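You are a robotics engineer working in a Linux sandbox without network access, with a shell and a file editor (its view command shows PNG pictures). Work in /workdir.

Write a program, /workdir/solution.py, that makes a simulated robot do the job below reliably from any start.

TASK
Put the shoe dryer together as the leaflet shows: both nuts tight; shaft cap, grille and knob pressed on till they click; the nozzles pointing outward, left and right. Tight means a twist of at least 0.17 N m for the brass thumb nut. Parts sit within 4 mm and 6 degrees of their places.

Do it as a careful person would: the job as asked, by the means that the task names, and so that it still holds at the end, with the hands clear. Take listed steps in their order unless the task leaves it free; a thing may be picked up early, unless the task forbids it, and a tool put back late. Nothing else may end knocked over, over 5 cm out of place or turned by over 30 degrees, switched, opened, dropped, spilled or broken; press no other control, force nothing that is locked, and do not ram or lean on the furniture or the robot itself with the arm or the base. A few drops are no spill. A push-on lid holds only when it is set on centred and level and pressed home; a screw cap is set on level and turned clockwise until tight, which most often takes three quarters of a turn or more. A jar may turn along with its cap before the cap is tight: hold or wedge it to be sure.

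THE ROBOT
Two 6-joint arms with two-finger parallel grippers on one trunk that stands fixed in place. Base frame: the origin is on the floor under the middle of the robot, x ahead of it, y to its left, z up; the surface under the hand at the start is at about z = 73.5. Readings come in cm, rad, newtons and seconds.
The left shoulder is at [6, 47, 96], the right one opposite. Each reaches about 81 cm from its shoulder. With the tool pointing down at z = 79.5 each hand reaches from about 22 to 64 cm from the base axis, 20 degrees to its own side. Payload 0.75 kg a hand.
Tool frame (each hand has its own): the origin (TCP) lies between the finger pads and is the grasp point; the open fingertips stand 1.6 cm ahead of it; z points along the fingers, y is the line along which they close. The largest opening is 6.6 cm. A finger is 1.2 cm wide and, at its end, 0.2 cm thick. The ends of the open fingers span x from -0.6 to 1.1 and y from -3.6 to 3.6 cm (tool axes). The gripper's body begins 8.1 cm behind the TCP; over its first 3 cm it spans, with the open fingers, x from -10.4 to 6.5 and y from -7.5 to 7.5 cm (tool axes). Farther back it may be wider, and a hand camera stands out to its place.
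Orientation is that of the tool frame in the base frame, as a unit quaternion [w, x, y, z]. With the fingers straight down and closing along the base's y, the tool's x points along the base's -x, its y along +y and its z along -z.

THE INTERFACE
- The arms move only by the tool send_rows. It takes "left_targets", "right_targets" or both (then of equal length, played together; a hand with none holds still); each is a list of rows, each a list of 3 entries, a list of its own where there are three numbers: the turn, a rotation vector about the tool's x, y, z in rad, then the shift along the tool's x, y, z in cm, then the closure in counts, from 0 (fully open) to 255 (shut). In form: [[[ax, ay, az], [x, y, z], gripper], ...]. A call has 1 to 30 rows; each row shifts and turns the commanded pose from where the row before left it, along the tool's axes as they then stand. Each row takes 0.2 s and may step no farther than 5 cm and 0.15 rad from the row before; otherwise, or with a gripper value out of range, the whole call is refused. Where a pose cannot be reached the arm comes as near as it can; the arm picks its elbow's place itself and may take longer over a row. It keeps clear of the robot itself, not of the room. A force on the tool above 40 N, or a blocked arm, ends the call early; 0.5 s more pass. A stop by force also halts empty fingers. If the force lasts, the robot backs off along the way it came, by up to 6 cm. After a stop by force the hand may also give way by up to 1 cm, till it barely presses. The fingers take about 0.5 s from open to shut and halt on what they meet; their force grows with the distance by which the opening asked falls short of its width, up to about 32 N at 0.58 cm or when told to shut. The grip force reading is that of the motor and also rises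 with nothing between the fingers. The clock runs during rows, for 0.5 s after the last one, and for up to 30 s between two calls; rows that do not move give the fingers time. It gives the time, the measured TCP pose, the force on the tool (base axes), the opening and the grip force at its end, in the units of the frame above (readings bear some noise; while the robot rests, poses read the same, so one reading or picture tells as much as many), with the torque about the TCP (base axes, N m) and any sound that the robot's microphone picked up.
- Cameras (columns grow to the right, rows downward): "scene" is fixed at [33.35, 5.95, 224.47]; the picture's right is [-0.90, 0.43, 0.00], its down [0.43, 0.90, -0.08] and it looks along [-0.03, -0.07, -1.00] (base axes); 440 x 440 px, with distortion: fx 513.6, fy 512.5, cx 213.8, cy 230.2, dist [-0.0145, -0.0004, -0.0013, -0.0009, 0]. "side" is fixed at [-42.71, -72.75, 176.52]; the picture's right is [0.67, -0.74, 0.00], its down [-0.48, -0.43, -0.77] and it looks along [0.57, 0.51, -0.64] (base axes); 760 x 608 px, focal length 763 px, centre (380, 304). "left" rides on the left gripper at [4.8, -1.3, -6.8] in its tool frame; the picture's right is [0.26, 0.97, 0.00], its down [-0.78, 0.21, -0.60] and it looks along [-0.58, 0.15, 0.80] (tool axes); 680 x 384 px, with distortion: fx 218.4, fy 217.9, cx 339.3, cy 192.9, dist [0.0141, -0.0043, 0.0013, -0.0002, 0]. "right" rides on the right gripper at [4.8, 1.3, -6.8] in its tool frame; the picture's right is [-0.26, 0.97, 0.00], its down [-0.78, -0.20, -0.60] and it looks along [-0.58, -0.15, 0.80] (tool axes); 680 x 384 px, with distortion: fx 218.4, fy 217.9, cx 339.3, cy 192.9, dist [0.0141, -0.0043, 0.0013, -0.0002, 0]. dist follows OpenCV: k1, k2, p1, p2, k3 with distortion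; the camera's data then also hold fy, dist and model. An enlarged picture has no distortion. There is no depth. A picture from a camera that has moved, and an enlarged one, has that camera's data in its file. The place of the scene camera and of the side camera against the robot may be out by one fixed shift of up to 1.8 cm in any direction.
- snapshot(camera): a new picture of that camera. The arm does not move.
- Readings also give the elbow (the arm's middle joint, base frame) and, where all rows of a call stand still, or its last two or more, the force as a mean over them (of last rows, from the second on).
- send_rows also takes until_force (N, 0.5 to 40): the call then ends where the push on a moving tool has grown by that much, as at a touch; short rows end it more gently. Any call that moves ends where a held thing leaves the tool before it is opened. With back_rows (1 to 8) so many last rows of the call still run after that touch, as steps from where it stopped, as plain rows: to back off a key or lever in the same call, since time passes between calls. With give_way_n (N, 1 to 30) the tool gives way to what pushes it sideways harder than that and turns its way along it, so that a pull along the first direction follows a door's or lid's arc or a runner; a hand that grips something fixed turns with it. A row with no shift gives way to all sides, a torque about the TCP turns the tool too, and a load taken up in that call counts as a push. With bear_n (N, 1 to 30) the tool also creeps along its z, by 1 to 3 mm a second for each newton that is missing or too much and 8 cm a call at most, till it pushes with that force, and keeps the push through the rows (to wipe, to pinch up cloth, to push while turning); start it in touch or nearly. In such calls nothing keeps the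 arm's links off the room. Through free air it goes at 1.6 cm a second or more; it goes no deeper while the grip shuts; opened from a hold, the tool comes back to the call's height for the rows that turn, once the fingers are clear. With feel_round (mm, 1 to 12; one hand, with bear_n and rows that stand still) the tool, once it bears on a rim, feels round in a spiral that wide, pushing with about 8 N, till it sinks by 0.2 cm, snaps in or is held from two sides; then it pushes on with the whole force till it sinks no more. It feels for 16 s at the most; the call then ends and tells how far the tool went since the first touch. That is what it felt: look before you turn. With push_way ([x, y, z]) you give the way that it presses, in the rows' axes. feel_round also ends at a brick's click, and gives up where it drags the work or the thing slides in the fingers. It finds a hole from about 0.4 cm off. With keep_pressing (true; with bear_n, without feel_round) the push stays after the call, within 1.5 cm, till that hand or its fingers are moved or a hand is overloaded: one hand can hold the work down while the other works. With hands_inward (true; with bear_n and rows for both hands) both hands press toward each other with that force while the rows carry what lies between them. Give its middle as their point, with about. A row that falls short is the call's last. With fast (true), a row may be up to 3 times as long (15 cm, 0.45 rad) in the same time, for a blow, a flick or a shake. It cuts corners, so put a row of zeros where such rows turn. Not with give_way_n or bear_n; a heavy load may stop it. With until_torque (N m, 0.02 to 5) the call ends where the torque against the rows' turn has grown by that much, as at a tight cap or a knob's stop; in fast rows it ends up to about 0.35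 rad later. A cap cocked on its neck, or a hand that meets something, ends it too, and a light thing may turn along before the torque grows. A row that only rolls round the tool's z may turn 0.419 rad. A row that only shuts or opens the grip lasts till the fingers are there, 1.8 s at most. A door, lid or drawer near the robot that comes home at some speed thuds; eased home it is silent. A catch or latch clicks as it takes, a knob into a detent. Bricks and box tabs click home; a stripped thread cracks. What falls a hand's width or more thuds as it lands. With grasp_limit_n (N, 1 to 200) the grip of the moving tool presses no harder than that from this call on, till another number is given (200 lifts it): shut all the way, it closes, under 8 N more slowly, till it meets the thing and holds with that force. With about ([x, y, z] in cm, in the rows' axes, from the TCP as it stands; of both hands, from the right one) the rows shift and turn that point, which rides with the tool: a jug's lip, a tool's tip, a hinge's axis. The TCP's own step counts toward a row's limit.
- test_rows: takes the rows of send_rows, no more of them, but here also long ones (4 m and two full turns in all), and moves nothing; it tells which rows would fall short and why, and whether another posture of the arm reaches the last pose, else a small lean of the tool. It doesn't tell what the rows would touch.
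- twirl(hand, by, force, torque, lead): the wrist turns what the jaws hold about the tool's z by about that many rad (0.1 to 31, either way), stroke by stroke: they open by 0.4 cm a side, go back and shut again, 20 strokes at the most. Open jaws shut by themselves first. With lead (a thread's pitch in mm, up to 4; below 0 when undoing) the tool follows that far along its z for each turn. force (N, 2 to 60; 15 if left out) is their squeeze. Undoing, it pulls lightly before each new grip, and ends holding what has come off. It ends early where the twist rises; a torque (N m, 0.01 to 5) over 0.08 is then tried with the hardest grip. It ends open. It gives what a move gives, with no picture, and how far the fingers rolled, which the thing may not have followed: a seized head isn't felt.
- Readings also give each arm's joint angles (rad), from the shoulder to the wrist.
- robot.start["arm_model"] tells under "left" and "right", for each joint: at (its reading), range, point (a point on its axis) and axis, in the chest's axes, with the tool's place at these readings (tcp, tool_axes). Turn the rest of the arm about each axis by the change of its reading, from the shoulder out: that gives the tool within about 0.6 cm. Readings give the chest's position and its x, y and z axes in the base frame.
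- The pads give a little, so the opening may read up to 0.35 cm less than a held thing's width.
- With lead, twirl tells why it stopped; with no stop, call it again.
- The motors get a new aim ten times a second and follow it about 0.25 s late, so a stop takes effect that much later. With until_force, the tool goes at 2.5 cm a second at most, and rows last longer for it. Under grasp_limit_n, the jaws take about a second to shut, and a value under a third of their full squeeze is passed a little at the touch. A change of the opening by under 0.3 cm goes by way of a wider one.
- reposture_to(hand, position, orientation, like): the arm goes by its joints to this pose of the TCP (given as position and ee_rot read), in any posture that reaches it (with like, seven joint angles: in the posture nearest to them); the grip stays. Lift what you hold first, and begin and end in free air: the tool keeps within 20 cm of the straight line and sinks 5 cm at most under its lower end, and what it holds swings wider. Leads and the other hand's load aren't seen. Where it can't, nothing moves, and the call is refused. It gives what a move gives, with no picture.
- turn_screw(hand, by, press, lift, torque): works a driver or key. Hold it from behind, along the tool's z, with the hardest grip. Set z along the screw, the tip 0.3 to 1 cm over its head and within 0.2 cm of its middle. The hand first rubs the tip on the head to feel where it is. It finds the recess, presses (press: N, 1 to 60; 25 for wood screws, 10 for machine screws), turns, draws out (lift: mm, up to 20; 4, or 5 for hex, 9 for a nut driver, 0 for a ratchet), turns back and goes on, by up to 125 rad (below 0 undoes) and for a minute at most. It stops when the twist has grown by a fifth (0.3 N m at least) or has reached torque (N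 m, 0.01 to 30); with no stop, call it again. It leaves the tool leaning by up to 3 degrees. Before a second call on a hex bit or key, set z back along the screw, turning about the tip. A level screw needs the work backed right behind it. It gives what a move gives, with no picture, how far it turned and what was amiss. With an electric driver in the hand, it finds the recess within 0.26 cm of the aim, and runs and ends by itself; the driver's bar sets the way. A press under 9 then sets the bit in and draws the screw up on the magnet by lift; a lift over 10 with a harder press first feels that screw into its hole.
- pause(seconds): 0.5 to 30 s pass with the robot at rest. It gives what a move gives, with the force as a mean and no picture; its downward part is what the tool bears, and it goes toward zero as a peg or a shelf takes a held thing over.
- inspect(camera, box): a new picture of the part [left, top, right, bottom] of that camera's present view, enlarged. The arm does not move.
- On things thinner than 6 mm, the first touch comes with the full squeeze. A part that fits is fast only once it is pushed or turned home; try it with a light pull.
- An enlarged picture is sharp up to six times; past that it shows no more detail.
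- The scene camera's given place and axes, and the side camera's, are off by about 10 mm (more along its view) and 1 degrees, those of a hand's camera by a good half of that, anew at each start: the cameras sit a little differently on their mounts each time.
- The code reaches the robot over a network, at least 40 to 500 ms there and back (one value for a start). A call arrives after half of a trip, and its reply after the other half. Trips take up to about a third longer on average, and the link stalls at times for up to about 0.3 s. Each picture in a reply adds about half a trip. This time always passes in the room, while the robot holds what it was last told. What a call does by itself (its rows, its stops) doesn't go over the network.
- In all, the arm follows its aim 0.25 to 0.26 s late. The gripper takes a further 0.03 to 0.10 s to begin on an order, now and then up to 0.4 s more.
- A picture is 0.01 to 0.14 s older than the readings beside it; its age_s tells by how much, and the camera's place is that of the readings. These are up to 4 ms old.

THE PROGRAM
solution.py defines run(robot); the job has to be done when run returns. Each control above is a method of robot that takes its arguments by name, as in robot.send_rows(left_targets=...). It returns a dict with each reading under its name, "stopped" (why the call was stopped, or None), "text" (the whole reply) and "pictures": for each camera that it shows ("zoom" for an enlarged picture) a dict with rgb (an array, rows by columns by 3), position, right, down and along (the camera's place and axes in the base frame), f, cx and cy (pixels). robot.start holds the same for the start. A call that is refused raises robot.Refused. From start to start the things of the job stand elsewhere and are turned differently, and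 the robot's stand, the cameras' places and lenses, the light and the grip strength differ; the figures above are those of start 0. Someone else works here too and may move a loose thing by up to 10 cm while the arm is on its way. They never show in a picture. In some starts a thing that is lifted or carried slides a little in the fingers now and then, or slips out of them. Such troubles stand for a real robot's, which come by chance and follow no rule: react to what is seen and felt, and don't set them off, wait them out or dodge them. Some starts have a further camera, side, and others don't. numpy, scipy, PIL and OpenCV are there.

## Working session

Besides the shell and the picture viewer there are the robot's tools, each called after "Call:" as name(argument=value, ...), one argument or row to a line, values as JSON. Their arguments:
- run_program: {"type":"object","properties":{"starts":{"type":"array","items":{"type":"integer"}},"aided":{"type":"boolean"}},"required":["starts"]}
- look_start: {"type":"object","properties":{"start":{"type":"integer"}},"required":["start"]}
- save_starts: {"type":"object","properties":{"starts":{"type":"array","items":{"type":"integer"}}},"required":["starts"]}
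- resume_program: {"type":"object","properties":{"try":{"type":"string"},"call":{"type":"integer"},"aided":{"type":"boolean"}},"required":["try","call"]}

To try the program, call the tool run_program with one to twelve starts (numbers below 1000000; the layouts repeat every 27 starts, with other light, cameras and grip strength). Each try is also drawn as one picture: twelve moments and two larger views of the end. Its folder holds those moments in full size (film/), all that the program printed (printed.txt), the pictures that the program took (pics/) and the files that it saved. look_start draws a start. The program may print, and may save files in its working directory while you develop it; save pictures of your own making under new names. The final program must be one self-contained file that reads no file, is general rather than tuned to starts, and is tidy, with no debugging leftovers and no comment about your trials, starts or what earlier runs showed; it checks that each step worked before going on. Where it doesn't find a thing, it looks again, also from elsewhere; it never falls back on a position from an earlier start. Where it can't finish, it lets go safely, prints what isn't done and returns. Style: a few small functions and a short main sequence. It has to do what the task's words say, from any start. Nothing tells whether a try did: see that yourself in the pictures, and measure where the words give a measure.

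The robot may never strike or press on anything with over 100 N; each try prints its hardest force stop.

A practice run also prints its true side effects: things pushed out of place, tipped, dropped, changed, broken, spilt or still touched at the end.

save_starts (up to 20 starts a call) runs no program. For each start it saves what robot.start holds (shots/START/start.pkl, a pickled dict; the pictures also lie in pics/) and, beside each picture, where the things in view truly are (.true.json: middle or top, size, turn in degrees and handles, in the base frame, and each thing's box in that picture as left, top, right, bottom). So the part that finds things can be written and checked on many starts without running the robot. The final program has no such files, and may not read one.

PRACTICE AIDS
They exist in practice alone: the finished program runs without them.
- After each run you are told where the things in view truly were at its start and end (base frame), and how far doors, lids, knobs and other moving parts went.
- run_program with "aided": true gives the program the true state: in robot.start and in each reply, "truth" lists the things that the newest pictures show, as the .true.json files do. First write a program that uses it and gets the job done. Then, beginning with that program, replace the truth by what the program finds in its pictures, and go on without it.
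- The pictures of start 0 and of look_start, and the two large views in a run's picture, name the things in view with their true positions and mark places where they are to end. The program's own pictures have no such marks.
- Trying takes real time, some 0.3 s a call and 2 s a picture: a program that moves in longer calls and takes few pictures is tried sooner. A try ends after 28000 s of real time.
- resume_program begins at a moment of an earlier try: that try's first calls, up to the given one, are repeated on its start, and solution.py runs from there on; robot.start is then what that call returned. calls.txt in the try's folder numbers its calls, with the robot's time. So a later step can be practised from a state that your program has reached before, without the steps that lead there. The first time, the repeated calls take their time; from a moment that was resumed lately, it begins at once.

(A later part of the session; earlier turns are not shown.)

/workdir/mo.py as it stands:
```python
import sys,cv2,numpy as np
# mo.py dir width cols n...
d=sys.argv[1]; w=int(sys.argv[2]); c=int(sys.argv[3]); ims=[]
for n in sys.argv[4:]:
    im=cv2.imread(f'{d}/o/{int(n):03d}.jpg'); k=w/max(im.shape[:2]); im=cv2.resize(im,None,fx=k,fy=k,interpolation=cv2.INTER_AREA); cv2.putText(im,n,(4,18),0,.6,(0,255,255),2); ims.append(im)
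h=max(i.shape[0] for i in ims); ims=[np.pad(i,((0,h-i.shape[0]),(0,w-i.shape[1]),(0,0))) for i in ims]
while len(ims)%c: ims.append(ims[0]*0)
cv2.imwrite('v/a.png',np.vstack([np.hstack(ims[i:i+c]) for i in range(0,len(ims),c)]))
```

```bash
cd /workdir && cat src/e_arm.py; cat src/b_models.py
```

```text
# ---------------------------------------------------------------- moving and looking

OPEN = 6.6
STIFFNESS = np.array([300, 320, 170, 65, 65, 65]) * 100
STRIDE = np.array([3.5, 3.5, 4, 4, 4, 5.5]) * DEG


class Trouble(Exception):
    """A step that did not work out; lost is a thing whose place is no longer known."""

    def __init__(self, text, lost=None):
        super().__init__(text)
        self.lost = lost


def closure_for(width):
    return round(255 * float(np.clip(1 - width / OPEN, 0, 1)))


def steps_between(a, b, size):
    count = max(1, math.ceil(np.max(np.abs(b - a) / size)))
    return [a + (b - a) * k / count for k in range(1, count + 1)]


def line(start, end, spacing):
    step = offset(end, start)
    count = max(1, math.ceil(norm(step[:3]) / spacing), math.ceil(norm(step[3:]) / 0.14))
    return [nudged(start, step * k / count, start[:3, 3]) for k in range(1, count + 1)]


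def zoom_box(view, middle, radius):
    """The part of a view that holds a ball, or None where enlarging gains little."""
    half = max(radius * view.f / max(view.local(middle)[2], 1), view.size[1] / 12) * view.size / view.size[1]
    if half[1] > 0.4 * view.size[1]:
        return None
    at = np.clip(view.pixels(middle), half, view.size - 1 - half)
    return [int(v) for v in np.round(np.r_[at - half, at + half])]


class Arm:
    """One arm. Poses given to it and by it are true ones; joint angles are as read."""

    def __init__(self, robot, side, calibration):
        self.robot, self.side, self.calibration = robot, side, calibration
        self.chain, self.lens = calibration.chains[side], robot.start["pictures"][side]
        self.lag, self.stiction = np.zeros(6), np.array([0.13, 1.2, 0.3, 0.15, 0.22, 0.15]) * DEG
        self.closure, self.load, self.held, self.match, self.snapped = 0, None, None, 0.0, False
        self.note(robot.start)

    def note(self, reply):
        self.reply = reply
        self.q = self.chain.joints(read_pose(reply, self.side))
        self.width = reply[self.side + "_grip_width"]
        self.force = np.array(reply[self.side + "_contact_force"])
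        self.twist = -np.dot(reply[self.side + "_moment"], self.chain.tool(self.q)[:3, 2])
        for sound in re.findall("snap|click|pop", " ".join(re.findall("heard:.*", reply["text"]))):
            self.snapped = sound != "pop"
        if self.load:
            self.load.T = self.tool() @ self.held

    def tool(self, q=None):
        q = self.q if q is None else q
        return self.chain.tool(q + self.calibration.errors(self.side, q))

    def joints_for(self, T):
        q = self.chain.joints(T)
        return q - self.calibration.errors(self.side, q - self.calibration.errors(self.side, q))

    def send(self, aims, **options):
        """Send the commanded poses that follow the present one as rows."""
        rows, last = [], self.chain.tool(self.q + self.lag)
        for aim in aims:
            for T in line(last, aim, 4.5):
                step, last = inv(last) @ T, T
                rows.append([turn_of(step[:3, :3]).tolist(), step[:3, 3].tolist(), self.closure])
        for k in range(0, len(rows), 30):
            if self.play_rows(rows[k:k + 30], **options):
                break
        return self.reply["stopped"]

    def play_rows(self, rows, **options):
        self.note(self.robot.send_rows(**{self.side + "_targets": rows}, **options))
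        if self.load and self.width < 0.7 * GRIPS[self.load.kind].width - 0.4:
            thing, self.load, self.lag = self.load, None, np.zeros(6)
            raise Trouble(f"the {thing.kind} is not in the fingers", thing)
        return self.reply["stopped"]

    def play(self, q):
        """How far each joint's aim has to lead before friction lets it follow."""
        lever = norm(self.chain.links(q)[1][:2] - self.chain.shoulder[:2])
        return self.stiction * (1, 0.23 + 0.0154 * lever, 1, 1, 1, 1)

    def follow(self, path, **options):
        """Go through these joint angles, leading each joint by its play."""
        lag, last, run, aims = self.lag, self.q, np.zeros(6), [self.chain.tool(self.q + self.lag)]
        for q in path:
            run, play = np.where(run * (q - last) >= 0, run, 0) + q - last, self.play(q)
            lag = lag.clip(-play, play)
            lag = lag + (np.sign(run) * play - lag) * np.clip(abs(run) / (0.12 * DEG) - 0.3, 0, 1)
            aims.append(self.chain.tool(q + lag))
            last = q
        stopped = self.send(aims[1:], **options)
        if stopped and "row's line" not in self.reply["text"]:
            self.lag = np.zeros(6)
        elif stopped:
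            way = unit(aims[-1][:3, 3] - aims[-2][:3, 3])
            here = self.chain.tool(self.q)[:3, 3]
            aim = min(aims[1:], key=lambda T: norm(T[:3, 3] - here))
            self.lag = self.chain.joints(shifted(aim, way * (way @ (here - aim[:3, 3])))) - self.q
        else:
            reversed_ = (abs(run) > 1.5 * DEG) & (self.lag * np.sign(run) < -0.6 * play)
            self.stiction += 0.15 * reversed_ * np.clip((last - self.q) * np.sign(run), -self.stiction, 0.5 * DEG)
            self.lag = np.where(abs(run) > DEG, lag, np.clip(last + lag - self.q, -play, play))
        return stopped

    def lead(self, change):
        """Change the joints' aims by this much."""
        aim = self.q + self.lag + change
        self.lag = np.zeros(6) if self.send([self.chain.tool(aim)]) else aim - self.q

    def nudge(self, step, pivot):
        self.lead(self.joints_for(nudged(self.tool(), step, pivot)) - self.joints_for(self.tool()))

    def bear(self, force, point):
        """One step toward bearing on a point of the tool with this force and no other."""
        self.lead(0.7 * self.chain.levers(self.q, point) @ (self.force - force) / STIFFNESS)

    def relax(self):
        self.lead(-self.lag)

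    def glide(self, T, spacing=2.0, **options):
        return self.follow([self.joints_for(P) for P in line(self.tool(), T, spacing)], **options)

    def swing(self, T):
        return self.follow(steps_between(self.q, self.joints_for(T), STRIDE))

    def pivoted(self, q, point, place):
        """These joint angles, with the wrist bent to bring a point of the tool over a place."""
        levers = self.chain.levers(q, point)[3:5, :2]
        return q + np.r_[0, 0, 0, np.linalg.solve(levers.T, (place - carry(self.tool(q), point))[:2]), 0]

    def sweep(self, spin, point, place, **options):
        """Turn the last joint to this angle while the wrist keeps a point of the tool over a place."""
        path = steps_between(self.q, np.r_[self.q[:5], spin], 0.131)
        return self.follow([self.pivoted(q, point, place) for q in path], **options)

    def ease(self, T, force):
        """Go straight to T unless something holds the tool back; tell how far is left."""
        for _ in range(4):
            before = norm((T - self.tool())[:3, 3])
            stopped = self.glide(T, 0.5, until_force=force)
            left = norm((T - self.tool())[:3, 3])
            print("   ease", round(before, 2), "left", round(left, 2), self.force, str(stopped)[:40])  #dbg
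            if left < 0.2 or stopped and before - left < 0.25:
                break
        return left

    def grip(self, width):
        self.closure = closure_for(width)
        self.play_rows([[[0, 0, 0], [0, 0, 0], self.closure]] * 2)

    def hulls(self, q):
        """Solids that stand for the hand and the arm."""
        elbow, wrist, tool = self.chain.links(q)
        hulls = [hull.moved(tool) for hull in finger_hulls(self.width, 0.5) + PALM_HULLS]
        for a, b in ((self.chain.shoulder, elbow), (elbow, wrist)):
            hulls += rod(5, -4, norm(b - a) + 4).moved(pose(a, between(UP, b - a))).hulls
        return hulls

    def camera(self):
        return self.calibration.camera(self.side, self.q)

    def look(self, middle=None, radius=None, kind=View):
        """The hand camera's whole view, or the enlarged part round a ball."""
        height, width = self.lens["rgb"].shape[:2]
        box = None if middle is None else zoom_box(Lens(self.lens, self.camera()), middle, radius)
        picture = self.robot.inspect(camera=self.side, box=box or [0, 0, width, height])["pictures"]["zoom"]
        fingers = finger_hulls(self.width + 0.3 * bool(self.load), 0.1)
        return kind(picture, self.camera(), [hull.moved(self.tool()) for hull in fingers])

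    def find_fingers(self):
        """Measure how the camera sits on the hand."""
        for radius, reach, depths in ((99, 1.5, np.arange(-5, 6) * 0.5), (3.5, 0.2, [0])):
            shape, tool = finger_edges(self.width), self.tool()
            view = self.look(carry(tool, (0, 0, 1)), radius)
            view.blockers = []
            fits = [locate(shape, [view], shifted(tool, d * view.camera[:3, 2]), doubt(0.6, 0.8), reach) for d in depths]
            fit = refine(shape, [view], max(fits, key=lambda f: f.score).T, tool, doubt(0.6, 0.8))
            print(self.side, "fingers", round(fit.score, 2), offset(fit.T, tool, (0, 0, 1.6))[:3])  #dbg
            if fit.score < 0.66:
                return False
            self.calibration.see_fingers(self.side, view, fit)
        return True


# ---------------------------------------------------------------- the parts (cm, origin under the middle)

FEET, RIM, DECK, SPIGOT = 0.2, 6.0, 6.4, 2.0
RINGS = [(9.2, 0), (-9.2, 0)]
GUIDES = [(4.2, 0), (-4.2, 0)]
STUDS = [(0, 5.6), (0, -5.6)]
TIMER = (5.2, -5.2)
SPIGOTS = [(10.2, 4.0), (-10.2, 4.0), (10.2, -4.0), (-10.2, -4.0)]
PEGS = [(x, 0) for x in (-10.65, -3.55, 3.55, 10.65)]
MARKS = {"housing": block(1.49, 1.28, 0.4, 5.12, 1, 0.3).at((5.22, -5.3, 0)),
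         "lid": circle(0.435, 0.4, -1).at((*TIMER, 0)), "nut": circle(0.32, 1.56, -1, 30)}
PLATFORM = solid((-20, 17.5), (-61, 61), (76.8, 84.2)) + rod(9, 84.2, 100).at((6, 47, 0), (6, -47, 0))


def at_height(spots, z):
    return [(x, y, z) for x, y in spots]


def pin(radius, low, high, face, shade):
    return rod(radius, low, high - 0.2, shade) + circle(face, high, 1)


def box_shape():
    """The outside of the housing."""
    shape = rectangle(13.35, 7.45, 0.1, -1, 0.9, 0.5) + solid((-13.2, 13.2), (-7.2, 7.2), (0, 0.4))
    for k in (-1, 1):
        shape += solid((-13.0, 13.0), (k * 7.1, k * 7.5), (0.2, 5.85))
        shape += solid((k * 13.1, k * 13.5), (-7.0, 7.0), (0.2, 5.85))
    return shape


def pins_shape():
    """The studs and the timer's shaft."""
    return (pin(0.24, RIM, 7.85, 0.21, 0).at(*at_height(STUDS, 0))
            + pin(0.295, 5.2, 7.3, 0.21, -1).at((*TIMER, 0)))


def inside_shape():
    """What the open housing shows."""
    corners = [(0.79, 2.72), (0.79, 3.59), (-0.79, 3.59), (-0.79, 2.72), (-0.49, 2.72), (-0.49, 3.31),
               (0.49, 3.31), (0.49, 2.72), (0.79, 2.72)]
    guide = path(at_height(corners, 3.4), 1) + solid((-0.75, 0.75), (3.35, 3.55), (0.4, 3.3))
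    return (bead(rectangle(13.3, 7.28, 5.8, 0, 0.65, 0.4), 0.16)
            + ring(2.09, 2.41, 1.5).at(*at_height(RINGS, 0))
            + guide.at(*[(x, y, 0, a) for x, y in GUIDES for a in (0, math.pi)])
            + circle(2.04, 1.53, 1) + pin(0.29, 1.7, 4.75, 0.19, -1)
            + (rod(0.79, 0.4, RIM, -1, 0.4) + circle(0.79, RIM)).at(*at_height(STUDS, 0))
            + MARKS["housing"])


def lid_shape():
    spigot = (rod(1.3, 0.4, 2.15) + cone(1.3, 2.15, 1.19, 2.6) + ring(0.98, 1.19, 2.6) + circle(1.3, 0.4, -1))
    return (solid((-13.5, 13.5), (-7.5, 7.5), (0, 0.4)) + rectangle(13.5, 7.5, 0.4, 1, 0, 0.4)
            + circle(2.37, 0.4, -1) + circle(0.36, 0.4, -1).at(*at_height(STUDS, 0))
            + MARKS["lid"] + spigot.at(*at_height(SPIGOTS, 0)))


def filter_shape():
    window = (path([(2.8, -0.38, 0.4), (2.8, -0.38, 4.38), (0.2, -0.38, 4.38), (0.2, -0.38, 0.4)], -1, 0.2)
              + path([(0.2, -0.27, 0.4), (2.8, -0.27, 0.4)], -1))
    half = (window.at((0, 0, 0), (-3, 0, 0)) + path([(-3.17, -0.38, 4.77), (3.17, -0.38, 4.77)], 1)
            + path([(3.18, -0.3, 4.78), (3.18, 0.3, 4.78)], 1, 0.06) + path([(3.18, -0.3, 0.02), (3.18, 0.3, 0.02)], 0, 0.06)
            + path([(3.18, -0.38, 4.7), (3.18, -0.38, 0.02), (-3.18, -0.38, 0.02), (-3.18, -0.38, 4.7)]))
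    half += solid((2.8, 3.2), (-0.4, 0.4), (0, 4.8))
    return (half.at((0, 0, 0, 0), (0, 0, 0, math.pi)) + solid((-3.2, 3.2), (-0.28, 0.28), (0, 4.8))
            + solid((-3.2, 3.2), (-0.4, 0.4), (4.38, 4.8)))


def grille_shape():
    rings = sum((circle(r, 1.17) for r in (2.19, 1.8, 1.59, 1.2, 0.99, 0.6)), Shape())
    return rod(2.8, 0.28, 1.17) + circle(2.8, 0.28) + circle(2.8, 1.17) + rod(2.3, 0, 0.28) + rings


def tube_shape(height):
    shoulder = height - SPIGOT
    return (rod(1.7, 0, shoulder - 0.04, -1) + circle(1.71, 0, -1) + circle(1.68, shoulder - 0.04)
            + rod(1.3, shoulder, height - 0.3) + circle(1.14, height) + circle(1.03, height, -1))


def nozzle_shape():
    pipe, mouth = horn([(-0.03, 2.4, 1.74), (0.275, 4.1, 1.59), (1.125, 5.165, 1.484),
                        (2.67, 5.93, 1.287), (4.21, 6.455, 1.036)])
    opening = circle(0.87, 0.03, -1, 40) + circle(0.98, 0.03, 0, 40)
    return pipe + opening.moved(mouth) + rod(1.72, 0, 2.4) + circle(1.72, 0) + circle(1.4, 0)


SHAPES = {
    "housing": box_shape() + pins_shape() + inside_shape(),
    "closed housing": box_shape() + pins_shape() + lid_shape().at((0, 0, RIM)),
    "lid": lid_shape(),
    "fan": (Shape(hulls=rod(2.7, 0, 2.2).hulls) + ring(2.09, 2.7, 2.2) + ring(0.35, 0.7, 2.2)
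            + circle(2.68, 0) + circle(2.7, 2.0, 1)),
    "cap": (rod(0.7, 0, 1.2, 0, 0.1) + circle(0.7, 0, 0, 40) + circle(0.7, 1.2, 0, 40)
            + cone(0.7, 1.2, 0.37, 1.5) + circle(0.37, 1.5, 1, 30)),
    "filter": filter_shape(),
    "pot": rod(2.0, 0, 4.0) + circle(1.99, 0.05) + bead(circle(1.8, 3.97), 0.2) + Shape(hulls=rod(1.85, 4, 4.2).hulls),
    "nut": (rod(1.19, 0.66, 1.56, 0, 0.1) + circle(1.19, 0.66, 0, 50) + circle(1.17, 1.56, 0, 70) + MARKS["nut"]
            + Shape(hulls=rod(0.55, 0, 0.66).hulls)),
    "grille": grille_shape(),
    "knob": rod(1.2, 0, 1.35, 0, 0.1) + circle(1.19, 0, 0, 50) + circle(1.14, 1.46, 1, 70),
    "long tube": tube_shape(14.2),
    "short tube": tube_shape(8.2),
    "nozzle": nozzle_shape(),
    "rack": block(12.6, 2.4, 0, 0.8, 1, 0.4) + (rod(1.1, 0.8, 2.0) + circle(1.1, 2.0)).at(*at_height(PEGS, 0)),
    "stand": block(2.7, 3.8, 0, 2.4),
}


def finger_edges(width):
    """The fingers' outline as the hand camera sees it, in the tool frame."""
    shape = Shape()
    for k in (-1, 1):
        corners = [(1.49, 1.58, -1.5), (0.89, 0.15, 1.6), (0.89, 0, 1.6), (-0.12, 0, 1.6), (-2.09, 0.56, -4)]
        shape += path([(x, k * (width / 2 + y), z) for x, y, z in corners], -k, 0.12)
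    return shape


FINGER = np.array([(1.6, -0.15, 0.9, 0, 0.2), (-1.5, -1.25, 1.5, 0.3, 1.6),
                   (-5.5, -2.9, 3.1, 0.7, 3.1), (-8.1, -3, 3, 0.9, 3.1)])
PALM = [((-3, 3), (-8.2, 8.2), (-11, -8)), ((-11, -3), (-2.9, 2.9), (-14.5, -9.6)),
        ((3, 6.7), (-2.7, 2.7), (-11, -6.5)), ((-3.8, 3.8), (-3.8, 3.8), (-24, -11))]
PALM_HULLS = [solid(*spans).hulls[0] for spans in PALM]


def finger_hulls(width, margin=0.0):
    return [Hull(np.array([(x, k * (width / 2 + y), z + margin) for z, x0, x1, y0, y1 in FINGER
                           for x in (x0 - margin, x1 + margin) for y in (y0 - margin, y1 + margin)])) for k in (-1, 1)]


@functools.cache
def hand_points(width):
    """Points on the skin of the hand, in the tool frame; the fingers come first."""
    points = []
    for z in (1.6, 1.1, 0.5, -0.2, -1, -2, -3.2, -4.5, -6):
        x0, x1, y0, y1 = (np.interp(-z, -FINGER[:, 0], column) for column in FINGER.T[1:])
        points += [(x, k * (width / 2 + y), z) for x in np.linspace(x0, x1, 3) for y in (y0, y1) for k in (-1, 1)]
    for spans in PALM:
        grid = itertools.product(*[np.linspace(a, b, 2 + int((b - a) / 2.8)) for a, b in spans])
        points += [p for p in grid if any(v in span for v, span in zip(p, spans))]
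    return np.array(points)
```

```bash
cd /workdir && rm -f v/a.png; python mo.py runs/030_start40 680 2 35 37 38 39; grep -n "heard: snap" -B22 -A4 runs/030_start40/log.txt | head -60; sed -n 160,172p runs/030_start40/calls.txt | cut -c1-400
```

```text
162-  seat 0.6 432 [0.   0.   0.06] load off [ 0.2  -0.19  3.74  0.07 -1.05  0.13]
163-     [o035] c148
164-  hold 0.62 112 1.28 [-0.01 -0.03  0.02  0.21  0.3  -0.33]
165-     [o036] c150
166-  seat 0.64 173 [-0.03  0.02 -0.01] load off [ 0.05  0.11  1.59 -0.09 -0.38  0.05]
167-     [o037] c150
168-      0 [0.05 0.11] 0.84 [-3.3 -4.5  1.6] [ 0.09  0.38 -0.05] [0. 0.]
169-      1 [0.12 0.2 ] 0.86 [-0.9 -2.6  1.5] [-0.07  0.52  0.08] [0. 0.]
170-      2 [0.22 0.3 ] 0.89 [1.  0.3 1.4] [-0.42  0.85  0.1 ] [0. 0.]
171-      3 [ 0.02 -0.08] 0.21 [1.4 1.7 1.3] [-0.08  0.66  0.18] [0. 0.]
172-      4 [-0.02 -0.12] 0.12 [0.4 0.3 1.7] [-0.08  0.66  0.2 ] [0. 0.]
173-      5 [-0.08 -0.05] 0.09 [-2.4 -3.9  0.7] [-0.02  0.57  0.16] [0. 0.]
174-      6 [-0.07  0.  ] -0.02 [-1.6 -3.9  1.3] [-0.02  0.57  0.16] [0. 0.]
175-      7 [-0.06  0.02] -0.01 [-0.4 -1.7  0.6] [-0.18  0.63  0.11] [0. 0.]
176-      8 [-0.02 -0.01] -0.25 [-1.8 -4.5  0.6] [0.05 0.49 0.15] [0. 0.]
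177-      9 [-0.03 -0.03] -0.38 [-1.9 -3.   1.3] [0.12 0.4  0.13] [0. 0.]
178-      10 [-0.01 -0.02] -0.48 [-2.3 -1.7  1.8] [0.12 0.41 0.13] [0. 0.]
179-   lower [-0.   -0.    0.27] [-2.3 -1.7  1.8]
180-   lower [0.02 0.07 0.18] [-3.3 -3.8  2.8]
181-   lower [0.03 0.08 0.17] [-2.6 -4.1  3.8]
182-   lower [0.04 0.11 0.16] [-3.5 -6.7  6.1]
183-   lower [0.06 0.12 0.16] [-4.7 -8.8  6.9]
184:    TEXT 165 heard: snap
185-   press 6 0.07 [1.7 1.3 5.2] [ 0.13  1.68  1.01  0.37 -0.37 -0.53]
186-    TEXT 167 heard: pop
187-  housing 0.45 396 [-0.41 -0.74 -0.03] [ 0.07 -0.25 -0.25]
188-     [o038] c168
160 272.7 s send_rows
161 273.5 s send_rows
162 274.4 s send_rows
163 275.2 s send_rows
164 276.0 s send_rows
165 276.9 s send_rows
166 282.8 s send_rows
167 284.2 s send_rows
168 284.3 s inspect
169 285.5 s inspect
170 290.1 s send_rows
171 290.2 s inspect
172 290.7 s inspect
```

View /workdir/v/a.png

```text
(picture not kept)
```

```bash
cd /workdir && cat src/g_plan.py src/h_bench.py
```

```text
# ---------------------------------------------------------------- planning grips

Grip = collections.namedtuple("Grip", "width heights depth floor aside", defaults=[0.38])
GRIPS = {  # what is pinched: its width, the heights to pinch at, how far out on the pads, the tips' lowest height
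    "fan": Grip(5.4, [1.0], 0.9, 0.2),
    "cap": Grip(1.4, [0.75], 1.15, 0.25),
    "filter": Grip(0.8, [4.1], 0.8, 3.0),
    "pot": Grip(4.0, [2.9], 0.6, 1.5),
    "lid": Grip(5.1, [0.2], 1.45, 0.0),
    "nut": Grip(2.38, [1.1], 0.85, 0.25, 0.3),
    "grille": Grip(5.6, [0.75], 1.25, 0.38),
    "knob": Grip(2.4, [0.8], 1.1, 0.25),
    "long tube": Grip(3.4, [10.3, 8.0, 5.0, 11.6], 0.6, 1.0),
    "short tube": Grip(3.4, [4.6, 2.6, 5.6], 0.6, 0.8),
    "nozzle": Grip(3.44, [1.6, 2.5], 0.7, 0.25),
}
SPOUT = pose((1.9, 0, 5.6), about_y(63 * DEG))
PADS, TIPS, LENS = np.array([(0.3, 0, 1.05), (0.385, 0, 1.6), (4.8, 0, -6.8)])
THREAD = 0.6
WALL = Grip(0.4, [5.0], 0.6, 3.0)
ROUND = ("fan", "cap", "pot", "nut", "grille", "knob", "long tube", "short tube")
TIPPY = {"filter": 15, "nozzle": 6}
SNAPPING = ("cap", "grille", "knob")
TOP_HEAVY = ("nozzle", "long tube", "short tube")
DOWNWARD = about_y(math.pi)


class Thing:
    """A thing on the bench; slot is where it has been fitted, fast whether it clicked or is tight."""

    def __init__(self, kind, T):
        self.kind, self.shape, self.T = kind, SHAPES[kind], T
        self.slot, self.fast, self.turned = None, False, 0.0

    def hulls(self, T=None):
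        return [hull.moved(self.T if T is None else T) for hull in self.shape.hulls]

    def middle(self):
        return carry(self.T, self.shape.middle)


class Terrain:
    """A height map of the bench, widened by growing margins, and tool poses that led to trouble."""

    CELL, LOW, SIZE = 0.2, np.array([-4, -95]), np.array([520, 950])
    MARGINS = (0, 0.2, 0.4, 0.8, 1.2, 1.8, 2.6, 3.6)

    def __init__(self, ground, hulls, failed=()):
        top, self.failed = ground.copy(), failed
        for hull in hulls:
            (i0, j0), (i1, j1) = self.cells(hull.corners.min(0)), self.cells(hull.corners.max(0)) + 1
            xy = self.LOW + self.CELL * (np.stack(np.mgrid[i0:i1, j0:j1], -1) + 0.5)
            planes = hull.planes[hull.planes[:, 2] > 0.05]
            roof = (-(xy @ planes[:, :2].T + planes[:, 3] - 0.1 * norm(planes[:, :2], axis=1)) / planes[:, 2]).min(-1)
            covered = np.zeros(roof.shape, np.uint8)
            cv2.fillConvexPoly(covered, cv2.convexHull((self.cells(hull.corners) - (i0, j0))[:, ::-1].astype(np.int32)), 1)
            np.maximum(top[i0:i1, j0:j1], np.minimum(roof, hull.corners[:, 2].max()) * covered, out=top[i0:i1, j0:j1])
        self.levels = [top]
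        for k in range(1, round(self.MARGINS[-1] / self.CELL) + 1):
            top = cv2.dilate(top, cv2.getStructuringElement(cv2.MORPH_CROSS if k % 2 else cv2.MORPH_RECT, (3, 3)))
            if round(k * self.CELL, 1) in self.MARGINS:
                self.levels.append(top)

    @classmethod
    def cells(cls, points):
        return np.clip(((points[..., :2] - cls.LOW) / cls.CELL).astype(int), 0, cls.SIZE - 1)

    def clearance(self, points):
        """The level room round each set of points; below zero where one lies in something."""
        index, z = self.cells(points) @ (self.SIZE[1], 1), points[..., 2]
        room = np.full(points.shape[:-2], -1.0)
        for margin, level in zip(self.MARGINS, self.levels):
            room[(z > level.take(index)).all(-1)] = margin
        return room


def carry_all(poses, points):
    return points @ np.swapaxes(poses[..., :3, :3], -1, -2) + poses[..., None, :3, 3]


def opening(kind, slack=None):
    return min(OPEN, GRIPS[kind].width + (slack or (0.7 if kind == "filter" else 1.1)))


def pinch(grip, place, yaw, lean):
    """The tool's pose whose pads meet at place, leaning about the line along which they close."""
    T = pose(place, about_z(yaw) @ about_y(lean) @ DOWNWARD) @ pose((-grip.aside, 0, -grip.depth))
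    return shifted(T, UP * max(0, grip.floor - carry(T, hand_points(grip.width)[:12])[:, 2].min()))


@functools.cache
def grips_of(kind):
    """Tool poses in the thing's frame: one row for each way to hold it, one column for each
    turn of the thing that makes no difference."""
    grip, shape = GRIPS[kind], SHAPES[kind]
    leans = np.array([0, 7, 15, 22, 30, 37, 44, 50, 57, 65, 75, 90]) * DEG
    places, yaws, turns = [(0, 0, z) for z in grip.heights], [0], range(0, 360, 12)
    if kind == "nozzle":
        yaws, turns = np.arange(0, 360, 15) * DEG, [0]
    elif kind == "filter":
        turns = [0, 180]
    elif kind == "lid":
        places, yaws, turns = [(0, k * 4.93, grip.heights[0]) for k in (-1, 1)], [0, math.pi], [0]
    grips = [pinch(grip, place, yaw, lean) for place in places for yaw in yaws for lean in np.r_[leans, -leans[1:]]]
    if kind == "nozzle":
        grips += [pinch(grip, places[0], yaw, a * DEG) for yaw in yaws[::2] for a in range(110, 251, 20)]
        grips += [SPOUT @ pinch(grip._replace(floor=-9), (0, 0, 0), yaw, a * DEG) for yaw in yaws for a in range(-135, 136, 15)
                  if abs(a) > 25 or math.sin(yaw) ** 2 < 0.1]
    skin = np.r_[hand_points(opening(kind, 1.8))[:48], hand_points(grip.width + 0.3)[48:]]
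    if kind != "lid":
        grips = [G for G in grips if min(hull.gap(carry(G, skin)).min() for hull in shape.hulls) > 0.15
                 and carry(inv(G), shape.corners)[:, 2].min() > -6]
    return np.array([[flat(0, 0, 0, a * DEG) @ G for a in turns] for G in grips])


@functools.cache
def drawbacks(kind):
    """A cost for grips that hold less surely, or that spoil the hand camera's view."""
    grips, shape = grips_of(kind), SHAPES[kind]
    if kind != "nozzle":
        return 5 * (kind == "filter") * grips[..., 2, 0].clip(0)
    to_lens = norm(carry_all(inv(grips), shape.corners) - LENS, axis=-1).min(-1)
    fingers = carry_all(grips, hand_points(GRIPS[kind].width)[48:])
    to_fingers = np.min([hull.gap(fingers).min(-1) for hull in shape.hulls], 0)
    by_spout = carry_all(grips, PADS[None])[..., 0, 2] > 4.5
    return by_spout * (3 + 4 * abs(grips[..., 2, 1])) + (4.2 - to_lens).clip(0, 2) + 1.0 * (to_fingers < 0.22)


def rests_of(kind):
    """Attitudes in which a thing can be set down."""
    turns = [flat(0, 0, 0, a * DEG) for a in (range(0, 360, 45) if kind in ("nozzle", "filter", "lid") else [0])]
    downs = FALLEN[kind][:2] if kind == "nozzle" else []
    return turns + [T @ pose(axes=between(np.array(down), -UP)) for T in turns for down in downs]


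def backed(T, distance):
    return T @ pose((0, 0, -distance))


def crowding(tools, terrain, width):
    """A cost for the hand's nearness to things; infinite where it is blocked, or its way out is."""
    skin = hand_points(width)
    points = carry_all(tools, np.r_[skin, skin[skin[:, 2] < -14][::2] - (0, 0, 6)])
    points[..., 24:, 2] -= 0.4
    room = terrain.clearance(points)
    return np.where(room < 0.2, np.inf, 1.5 / (room + 0.1).clip(0.1))


def efforts(chain, tools, terrain, width):
    """What it costs to go to these tool poses; infinite where they are out of reach or blocked."""
    cost = chain.strain(tools) + 2.5 * (1 + tools[..., 2, 2]).clip(0) ** 0.5
    some = np.isfinite(cost)
    near = tools[some]
    cost[some] += 0.4 * (chain.strain(raised(near, 3)).clip(0, 9) + chain.strain(backed(near, 5)).clip(0, 9))
    if terrain is not None:
        cost[some] += np.where(terrain.clearance(chain.forearm(near)) < 2.6, np.inf, crowding(near, terrain, width))
        for T in terrain.failed:
            unlike = ((near - T) ** 2)[:, :3, :3].sum((1, 2))
            cost[some] += 4 * np.exp(-unlike / 0.3) * (norm((near - T)[:, :3, 3], axis=1) < 7)
    return cost


def best_turns(chain, kind, T, terrain, extra=0):
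    """For each grip of a thing at T: its least cost and the tool's pose for that."""
    tools = T @ grips_of(kind)
    cost = efforts(chain, tools, terrain, opening(kind)) + extra + drawbacks(kind)
    return cost.min(1), tools[np.arange(len(tools)), cost.argmin(1)]


# ---------------------------------------------------------------- planning moves

Slot = collections.namedtuple("Slot", "kind place rim")
SLOTS = {  # each part's place on the housing, and the height at which it first meets its seat
    "fan": [Slot("fan", flat(0, 0, 1.8), 4.75)],
    "cap": [Slot("cap", flat(0, 0, 4.0), 4.75)],
    "filter": [Slot("filter", flat(x, y, 0.4, math.pi / 2), 3.4) for x, y in GUIDES],
    "pot": [Slot("pot", flat(x, y, 0.55), 1.5) for x, y in RINGS],
    "lid": [Slot("lid", flat(0, 0, RIM), 7.85)],
    "nut": [Slot("nut", flat(x, y, DECK + THREAD), 7.85) for x, y in STUDS],
    "grille": [Slot("grille", flat(0, 0, DECK - 0.28), DECK)],
    "knob": [Slot("knob", flat(*TIMER, DECK), 7.3)],
    "tube": [Slot("long tube" if y > 0 else "short tube", flat(x, y, DECK), 8.6) for x, y in SPIGOTS],
    "nozzle": [Slot("nozzle", flat(x, y, z - 2.3, math.pi * (x < 0)), z)
               for x, y in SPIGOTS for z in [DECK + (14.2 if y > 0 else 8.2)]],
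}
ALL_SLOTS = [slot for slots in SLOTS.values() for slot in slots]
Move = collections.namedtuple("Move", "cost thing side pick goal slot")
NO_MOVE = Move(np.inf, None, None, None, None, None)


def cheapest(moves):
    return min(moves, key=lambda move: move.cost, default=NO_MOVE)


def tippy(kind, T):
    return TIPPY.get(kind, 0) * (T[2, 2] > 0.9)


def box_gaps(T, points):
    """How far the points lie outside the footprint of a housing at T."""
    local = abs((points - T[..., None, :2, 3]) @ T[..., :2, :2]) - (13.5, 7.5)
    return norm(np.maximum(local, 0), axis=-1) + np.minimum(local.max(-1), 0)


class Bench:
    """What stands where, and how it can be moved."""

    def __init__(self, chains):
        self.chains, self.things, self.reserved, self.failed, self.ghosts = chains, [], [], [], []
        self.ground, self.table = np.full(Terrain.SIZE, TABLE - 0.1, np.float32), np.zeros(Terrain.SIZE, bool)
        self.grid = table_grid(Terrain.CELL, *[(a + 0.1, a + Terrain.CELL * n) for a, n in zip(Terrain.LOW, Terrain.SIZE)])

    def all(self, kind):
        return [thing for thing in self.things if thing.kind == kind]

    def loose(self, kind=None):
        return [t for t in self.things if t.kind in GRIPS and t.slot is None and kind in (None, t.kind)]

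    def missing(self, kind):
        return KINDS[kind].count - len(self.all(kind))

    @property
    def housing(self):
        return self.all("housing")[0]

    def fitted(self, slot):
        return next((thing for thing in self.things if thing.slot is slot), None)

    def on_housing(self, thing):
        return box_gaps(self.housing.T, thing.middle()[None, :2])[0] < 0.5

    def furnish(self):
        """Add the filters' stand, and lift what stands on the rack."""
        filters = self.all("filter")
        if len(filters) == 2 and not self.all("stand") and norm(filters[0].middle() - filters[1].middle()) < 6:
            x, y, _ = (filters[0].middle() + filters[1].middle()) / 2
            self.things.append(Thing("stand", flat(x, y, TABLE, yaw_of(filters[0].T))))
        for rack, thing in itertools.product(self.all("rack"), self.loose()):
            if (abs(carry(inv(rack.T), thing.T[:3, 3])) < (12.9, 2.7, 2)).all() and thing.T[2, 2] > 0.98:
                thing.T[2, 3] = TABLE + 0.8

    def terrain(self, *without):
        hulls = [hull for thing in self.things if thing not in without for hull in thing.hulls()]
        return Terrain(self.ground, PLATFORM.hulls + hulls, self.failed)

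    def options(self, kind, T, terrain, extra=0):
        return {side: best_turns(chain, kind, T, terrain, extra) for side, chain in self.chains.items()}

    def seatings(self, kind, goal, terrain, extra=0):
        """Per arm, the cost of seating a part with each grip."""
        leans = np.arccos(-grips_of(kind)[:, 0, 2, 2].clip(-1, 1))
        return {side: cost + leans for side, (cost, _) in self.options(kind, goal, terrain, extra).items()}

    def strokes(self, T, terrain):
        """The best way to spin a nut at T: its cost, the arm, the tool's first pose and the free angle."""
        spins, ways = np.linspace(-2.7, 2.7, 19), []
        for (side, chain), lean in itertools.product(self.chains.items(), (0, 3, 6)):
            x, y, _ = T[:3, 3] - chain.shoulder
            axis = pose(T[:3, 3] + 0.65 * UP, about_z(math.atan2(y, x)) @ about_y(-lean * DEG) @ DOWNWARD)
            tools = np.array([axis @ flat(0, 0, 0, spin) @ pose(-PADS) for spin in spins])
            cost = efforts(chain, tools, terrain, 3.8)
            ways += [(cost[k:k + n + 1].mean() + lean / 2 + 20 / n, side, tools[k], spins[k + n] - spins[k])
                     for n in (13, 10, 7, 4) for k in range(len(spins) - n)]
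        return min(ways, key=lambda way: way[0])

    def joined(self, thing, picks, puts, goal, slot=None):
        moves = []
        for side, (cost, tools) in picks.items():
            best = np.argmin(cost + puts[side])
            moves.append(Move(cost[best] + puts[side][best], thing, side, tools[best], goal, slot))
        return cheapest(moves)

    def direct(self, thing, slot, terrain):
        goal = self.housing.T @ slot.place
        return self.joined(thing, self.options(thing.kind, thing.T, terrain),
                           self.seatings(thing.kind, goal, terrain), goal, slot)

    def relay(self, thing, slot, terrain):
        """The best move to a free seat, in any turn, from which the thing can go on to the slot."""
        kind, moves = thing.kind, []
        picks, seats = self.options(kind, thing.T, terrain), self.seatings(kind, self.housing.T @ slot.place, terrain)
        for other, yaw in itertools.product(ALL_SLOTS, range(0, 360, 45) if kind == "nozzle" else [0]):
            stop = other._replace(place=other.place @ flat(0, 0, 0, yaw * DEG))
            if other.kind == kind and not self.fitted(other) and norm(self.housing.T @ stop.place - thing.T) > 0.6:
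                puts = self.seatings(kind, self.housing.T @ stop.place, terrain)
                move = self.joined(thing, picks, puts, self.housing.T @ stop.place, stop)
                moves.append(move._replace(cost=move.cost + min((puts[side] + seats[side]).min() for side in SIDES)))
        return cheapest(moves)

    def free_spots(self, thing, terrain, shun):
        """Roomy places on the table within easy reach, with what speaks against each."""
        bare = (terrain.levels[0] < TABLE) & self.table
        for T in self.reserved:
            bare &= box_gaps(T, self.grid[..., :2]) > 1.5
        room = Terrain.CELL * cv2.distanceTransform(bare.astype(np.uint8), cv2.DIST_L2, 3)[::8, ::8]
        places = self.grid[::8, ::8]
        room = room - norm(thing.shape.corners[:, :2], axis=1).max()
        far = np.min([norm(places - chain.shoulder, axis=2) for chain in self.chains.values()], 0)
        cost = 6 / room.clip(0.1, 6) + 0.15 * np.maximum(far - 60, 0) + 0.3 * np.maximum(27 - places[..., 0], 0)
        cost[(room < 1.0) | (abs(places[..., 1]) > 54) | (far > 72)] = np.inf
        for place in shun:
            cost += 0.5 * np.maximum(16 - norm(places[..., :2] - place[:2], axis=2), 0)
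        while np.isfinite(cost.min()):
            best = np.unravel_index(cost.argmin(), cost.shape)
            yield cost[best], places[best]
            cost[norm(places - places[best], axis=2) < 6] = np.inf

    def detour(self, thing, goals, terrain, shun=()):
        """The best move to a spot on the table from which the thing can go on to one of the goals."""
        kind, moves = thing.kind, []
        picks = self.options(kind, thing.T, terrain)
        if not any(np.isfinite(cost).any() for cost, _ in picks.values()):
            return NO_MOVE
        seats = [self.seatings(kind, goal, terrain) for goal in goals]
        for against, place in itertools.islice(self.free_spots(thing, terrain, shun), 24 if kind != "nozzle" else 9):
            for rest in rests_of(kind):
                T = resting(kind, shifted(rest, place), 0)
                puts = {side: cost for side, (cost, _) in self.options(kind, T, terrain).items()}
                move = self.joined(thing, picks, puts, T)
                onward = min((puts[side] + seat[side]).min() for side in SIDES for seat in seats)
                moves.append(move._replace(cost=move.cost + against + min(onward, 30 - 11 * T[2, 2]) + tippy(kind, T)))
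        return cheapest(moves)

    def parking(self, thing, chain, held):
        """Where a held thing can be set down; if need be, just as it hangs in the hand."""
        terrain = self.terrain(thing)
        spots = [(against + tippy(thing.kind, rest), resting(thing.kind, shifted(rest, place), 0))
                 for against, place in itertools.islice(self.free_spots(thing, terrain, ()), 16)
                 for rest in rests_of(thing.kind)]
        spots += [(against + 25, resting(thing.kind, pose(spot[:3, 3], about_z(yaw * DEG) @ DOWNWARD @ held[:3, :3]), 0.6))
                  for against, spot in spots[::len(rests_of(thing.kind))] for yaw in range(0, 360, 45)]
        turns = np.array([flat(0, 0, 0, a * DEG) for a in (range(0, 360, 12) if thing.kind in ROUND else [0])])
        return min(spots, key=lambda s: s[0] + efforts(chain, s[1] @ turns @ inv(held), terrain, opening(thing.kind)).min())[1]

    def goals(self, kind):
        base = self.reserved[-1] if self.reserved else self.housing.T
        return [base @ slot.place for slot in ALL_SLOTS if slot.kind == kind]

    def blocker(self, thing, goal, spared):
        """A loose thing that is in the way of picking this one up, or of seating it."""
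        def possible(without):
            terrain = self.terrain(thing, *without)
            picks = self.options(thing.kind, thing.T, terrain)
            seats = [np.zeros(1)] if goal is None else self.seatings(thing.kind, goal, terrain).values()
            return min(cost.min() for cost, _ in picks.values()) + min(cost.min() for cost in seats) < 22

        ends = [thing.middle()] + ([] if goal is None else [goal[:3, 3]])
        others = sorted((t for t in self.loose() if t not in spared and t.kind not in ("lid", "filter")),
                        key=lambda t: min(norm(t.middle() - end) for end in ends))[:8]
        if possible([]) or not possible(others):
            return None
        return next((t for t in others if possible([t])), None) or next(
            t for k, t in enumerate(others) if possible(others[:k + 1]))

    def aside(self, thing, shun, spared=()):
        """The next move toward getting a thing out of the way."""
        move = self.detour(thing, self.goals(thing.kind), self.terrain(thing), shun)
        other = None if move.cost < np.inf or len(spared) > 3 else self.blocker(thing, None, [thing, *spared])
        return self.aside(other, [thing.middle(), *shun], [thing, *spared]) if other else move

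    def next_move(self, slot, brushed=()):
        """The next move toward filling a slot; if need be, one that brushes other loose parts."""
        goal, things = self.housing.T @ slot.place, self.loose(slot.kind)
        terrains = {thing: self.terrain(thing, *brushed) for thing in things}
        move = cheapest(self.direct(thing, slot, terrains[thing]) for thing in things)
        if move.cost < 16:
            return move
        staged = cheapest(self.relay(thing, slot, terrains[thing]) for thing in things)
        if slot.kind not in TIPPY or staged.cost > 30:
            staged = cheapest([staged] + [self.detour(thing, [goal], terrains[thing]) for thing in things])
        if min(move.cost, staged.cost - 3) < 30:
            return move if move.cost < staged.cost + 3 else staged
        for thing in things:
            other = None if brushed else self.blocker(thing, goal, [thing])
            aside = self.aside(other, [thing.middle(), goal[:3, 3]], [thing]) if other else NO_MOVE
            if aside.cost < np.inf:
                return aside
        near = [t for t in self.loose() if min(norm(t.middle() - thing.middle()) for thing in things) < 9]
        best = cheapest([move, staged])
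        return best if best.cost < np.inf or brushed else self.next_move(slot, near)

    def in_order(self, slots):
        """Those far from the arm that brings the parts first, and of these the low ones."""
        y = sum(thing.T[1, 3] for thing in self.loose(slots[0].kind))
        shoulder = self.chains["left" if y > 0 else "right"].shoulder
        return sorted(slots, key=lambda s: (-norm((self.housing.T @ s.place)[:2, 3] - shoulder[:2]) // 8, s.rim))

    def toil(self, T, picks, cramps):
        """About what the job costs with the housing at T, given the costs of each pick and of each slot's tightness."""
        total = sum(min(self.strokes(T @ slot.place, None)[0], 60) for slot in SLOTS["nut"])
        for slot, cramp in zip(ALL_SLOTS, cramps):
            seats = self.seatings(slot.kind, T @ slot.place, None, cramp)
            direct = [(picks[thing][side][0] + seats[side]).min() for thing in self.loose(slot.kind) for side in SIDES]
            staged = min(seats[side].min() for side in SIDES) + (30 if slot.kind == "lid" else 12)
            total += 0.5 * min(*direct, staged, 100)
        return total

    def tugs(self, T, terrain):
        """The best way to slide the housing to T by the wall that leads."""
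        way = (self.housing.T[:3, :3].T @ (T[:3, 3] - self.housing.T[:3, 3]))[:2]
        walls, moves = np.array([13.3, 7.3]), []
        front = np.argmax(abs(way) / walls)
        along = np.eye(2)[1 - front]
        for aside in (0, -1.3, 1.3, -2.6, 2.6):
            place = np.clip(way * walls[front] / abs(way[front]) + aside * along, 2 * along - walls, walls - 2 * along)
            grips = np.array([pinch(WALL, (*place, WALL.heights[0]), (turns + (1 - front) / 2) * math.pi, lean * DEG)
                              for turns in (0, 1) for lean in range(-50, 51, 10)])
            for side, chain in self.chains.items():
                cost = efforts(chain, self.housing.T @ grips, terrain, 2.2) + efforts(chain, T @ grips, None, 2.2)
                tool = self.housing.T @ grips[cost.argmin()]
                moves.append(Move(cost.min() + 2 * abs(aside), self.housing, side, tool, T, None))
        return cheapest(moves)

    def swept(self, T):
        return [shifted(self.housing.T, k * (T - self.housing.T)[:3, 3]) for k in np.linspace(0, 1, 9)]

    def in_path(self, T, points):
        gaps = box_gaps(np.array(self.swept(T)), points[:, :2]).min(1)
        return gaps[1:].min() < min(gaps[0] - 0.1, 1.5)

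    def best_site(self):
        """Where the housing should stand so that the arms can do every step."""
        start, fixed = self.housing.T, self.terrain(*self.loose(), *self.all("stand"))
        clear = self.terrain(self.housing, *self.loose(), *self.all("stand"))
        picks = {thing: self.options(thing.kind, thing.T, clear) for thing in self.loose()}
        box = Terrain(np.zeros_like(self.ground), self.housing.hulls())
        cramps = [crowding(start @ slot.place @ grips_of(slot.kind), box, opening(slot.kind)) for slot in ALL_SLOTS]
        clutter = self.grid[::3, ::3][((self.ground > TABLE + 1) | ~self.table)[::3, ::3]]
        clutter = clutter[norm(clutter - start[:3, 3], axis=1) < 45]
        outlines = {t: carry(t.T, np.r_[t.shape.corners, t.shape.edges[::2, :3]]) for t in self.things if t is not self.housing}
        sites = []
        for dx, dy in itertools.product(np.arange(-24, 4, 2), np.arange(-18, 24, 2)):
            T = shifted(start, (dx, dy, 0))
            way = [t for t, points in outlines.items() if self.in_path(T, points)]
            if math.hypot(dx, dy) > 3 and all(t.kind in ROUND + ("nozzle",) for t in way) and not self.in_path(T, clutter):
                cost = 1 + 0.05 * math.hypot(dx, dy) + 2.5 * len(way) + 0.3 * self.tugs(T, fixed).cost
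                sites += [(cost + self.toil(T, picks, cramps), T)] if cost < np.inf else []
        sites = sorted(sites, key=lambda site: site[0])[:14] + [(self.toil(start, picks, cramps), start)]
        return min(sites, key=lambda site: site[0] + self.shut_in(site[1]))[1]

    def shut_in(self, T):
        """A penalty for loose things that the closed housing at T would keep from being picked up."""
        hulls = [h for t in self.all("rack") for h in t.hulls()] + [h.moved(T) for h in SHAPES["closed housing"].hulls]
        terrain = Terrain(self.ground, PLATFORM.hulls + hulls)
        near = [t for t in self.loose() if t.kind != "filter" and box_gaps(T, t.middle()[None, :2])[0] < 16
                and not self.in_path(T, carry(t.T, t.shape.corners))]
        costs = [min(cost.min() for cost, _ in self.options(t.kind, t.T, terrain).values()) for t in near]
        return sum(np.clip(cost - 5, 0, 40) for cost in costs)
```

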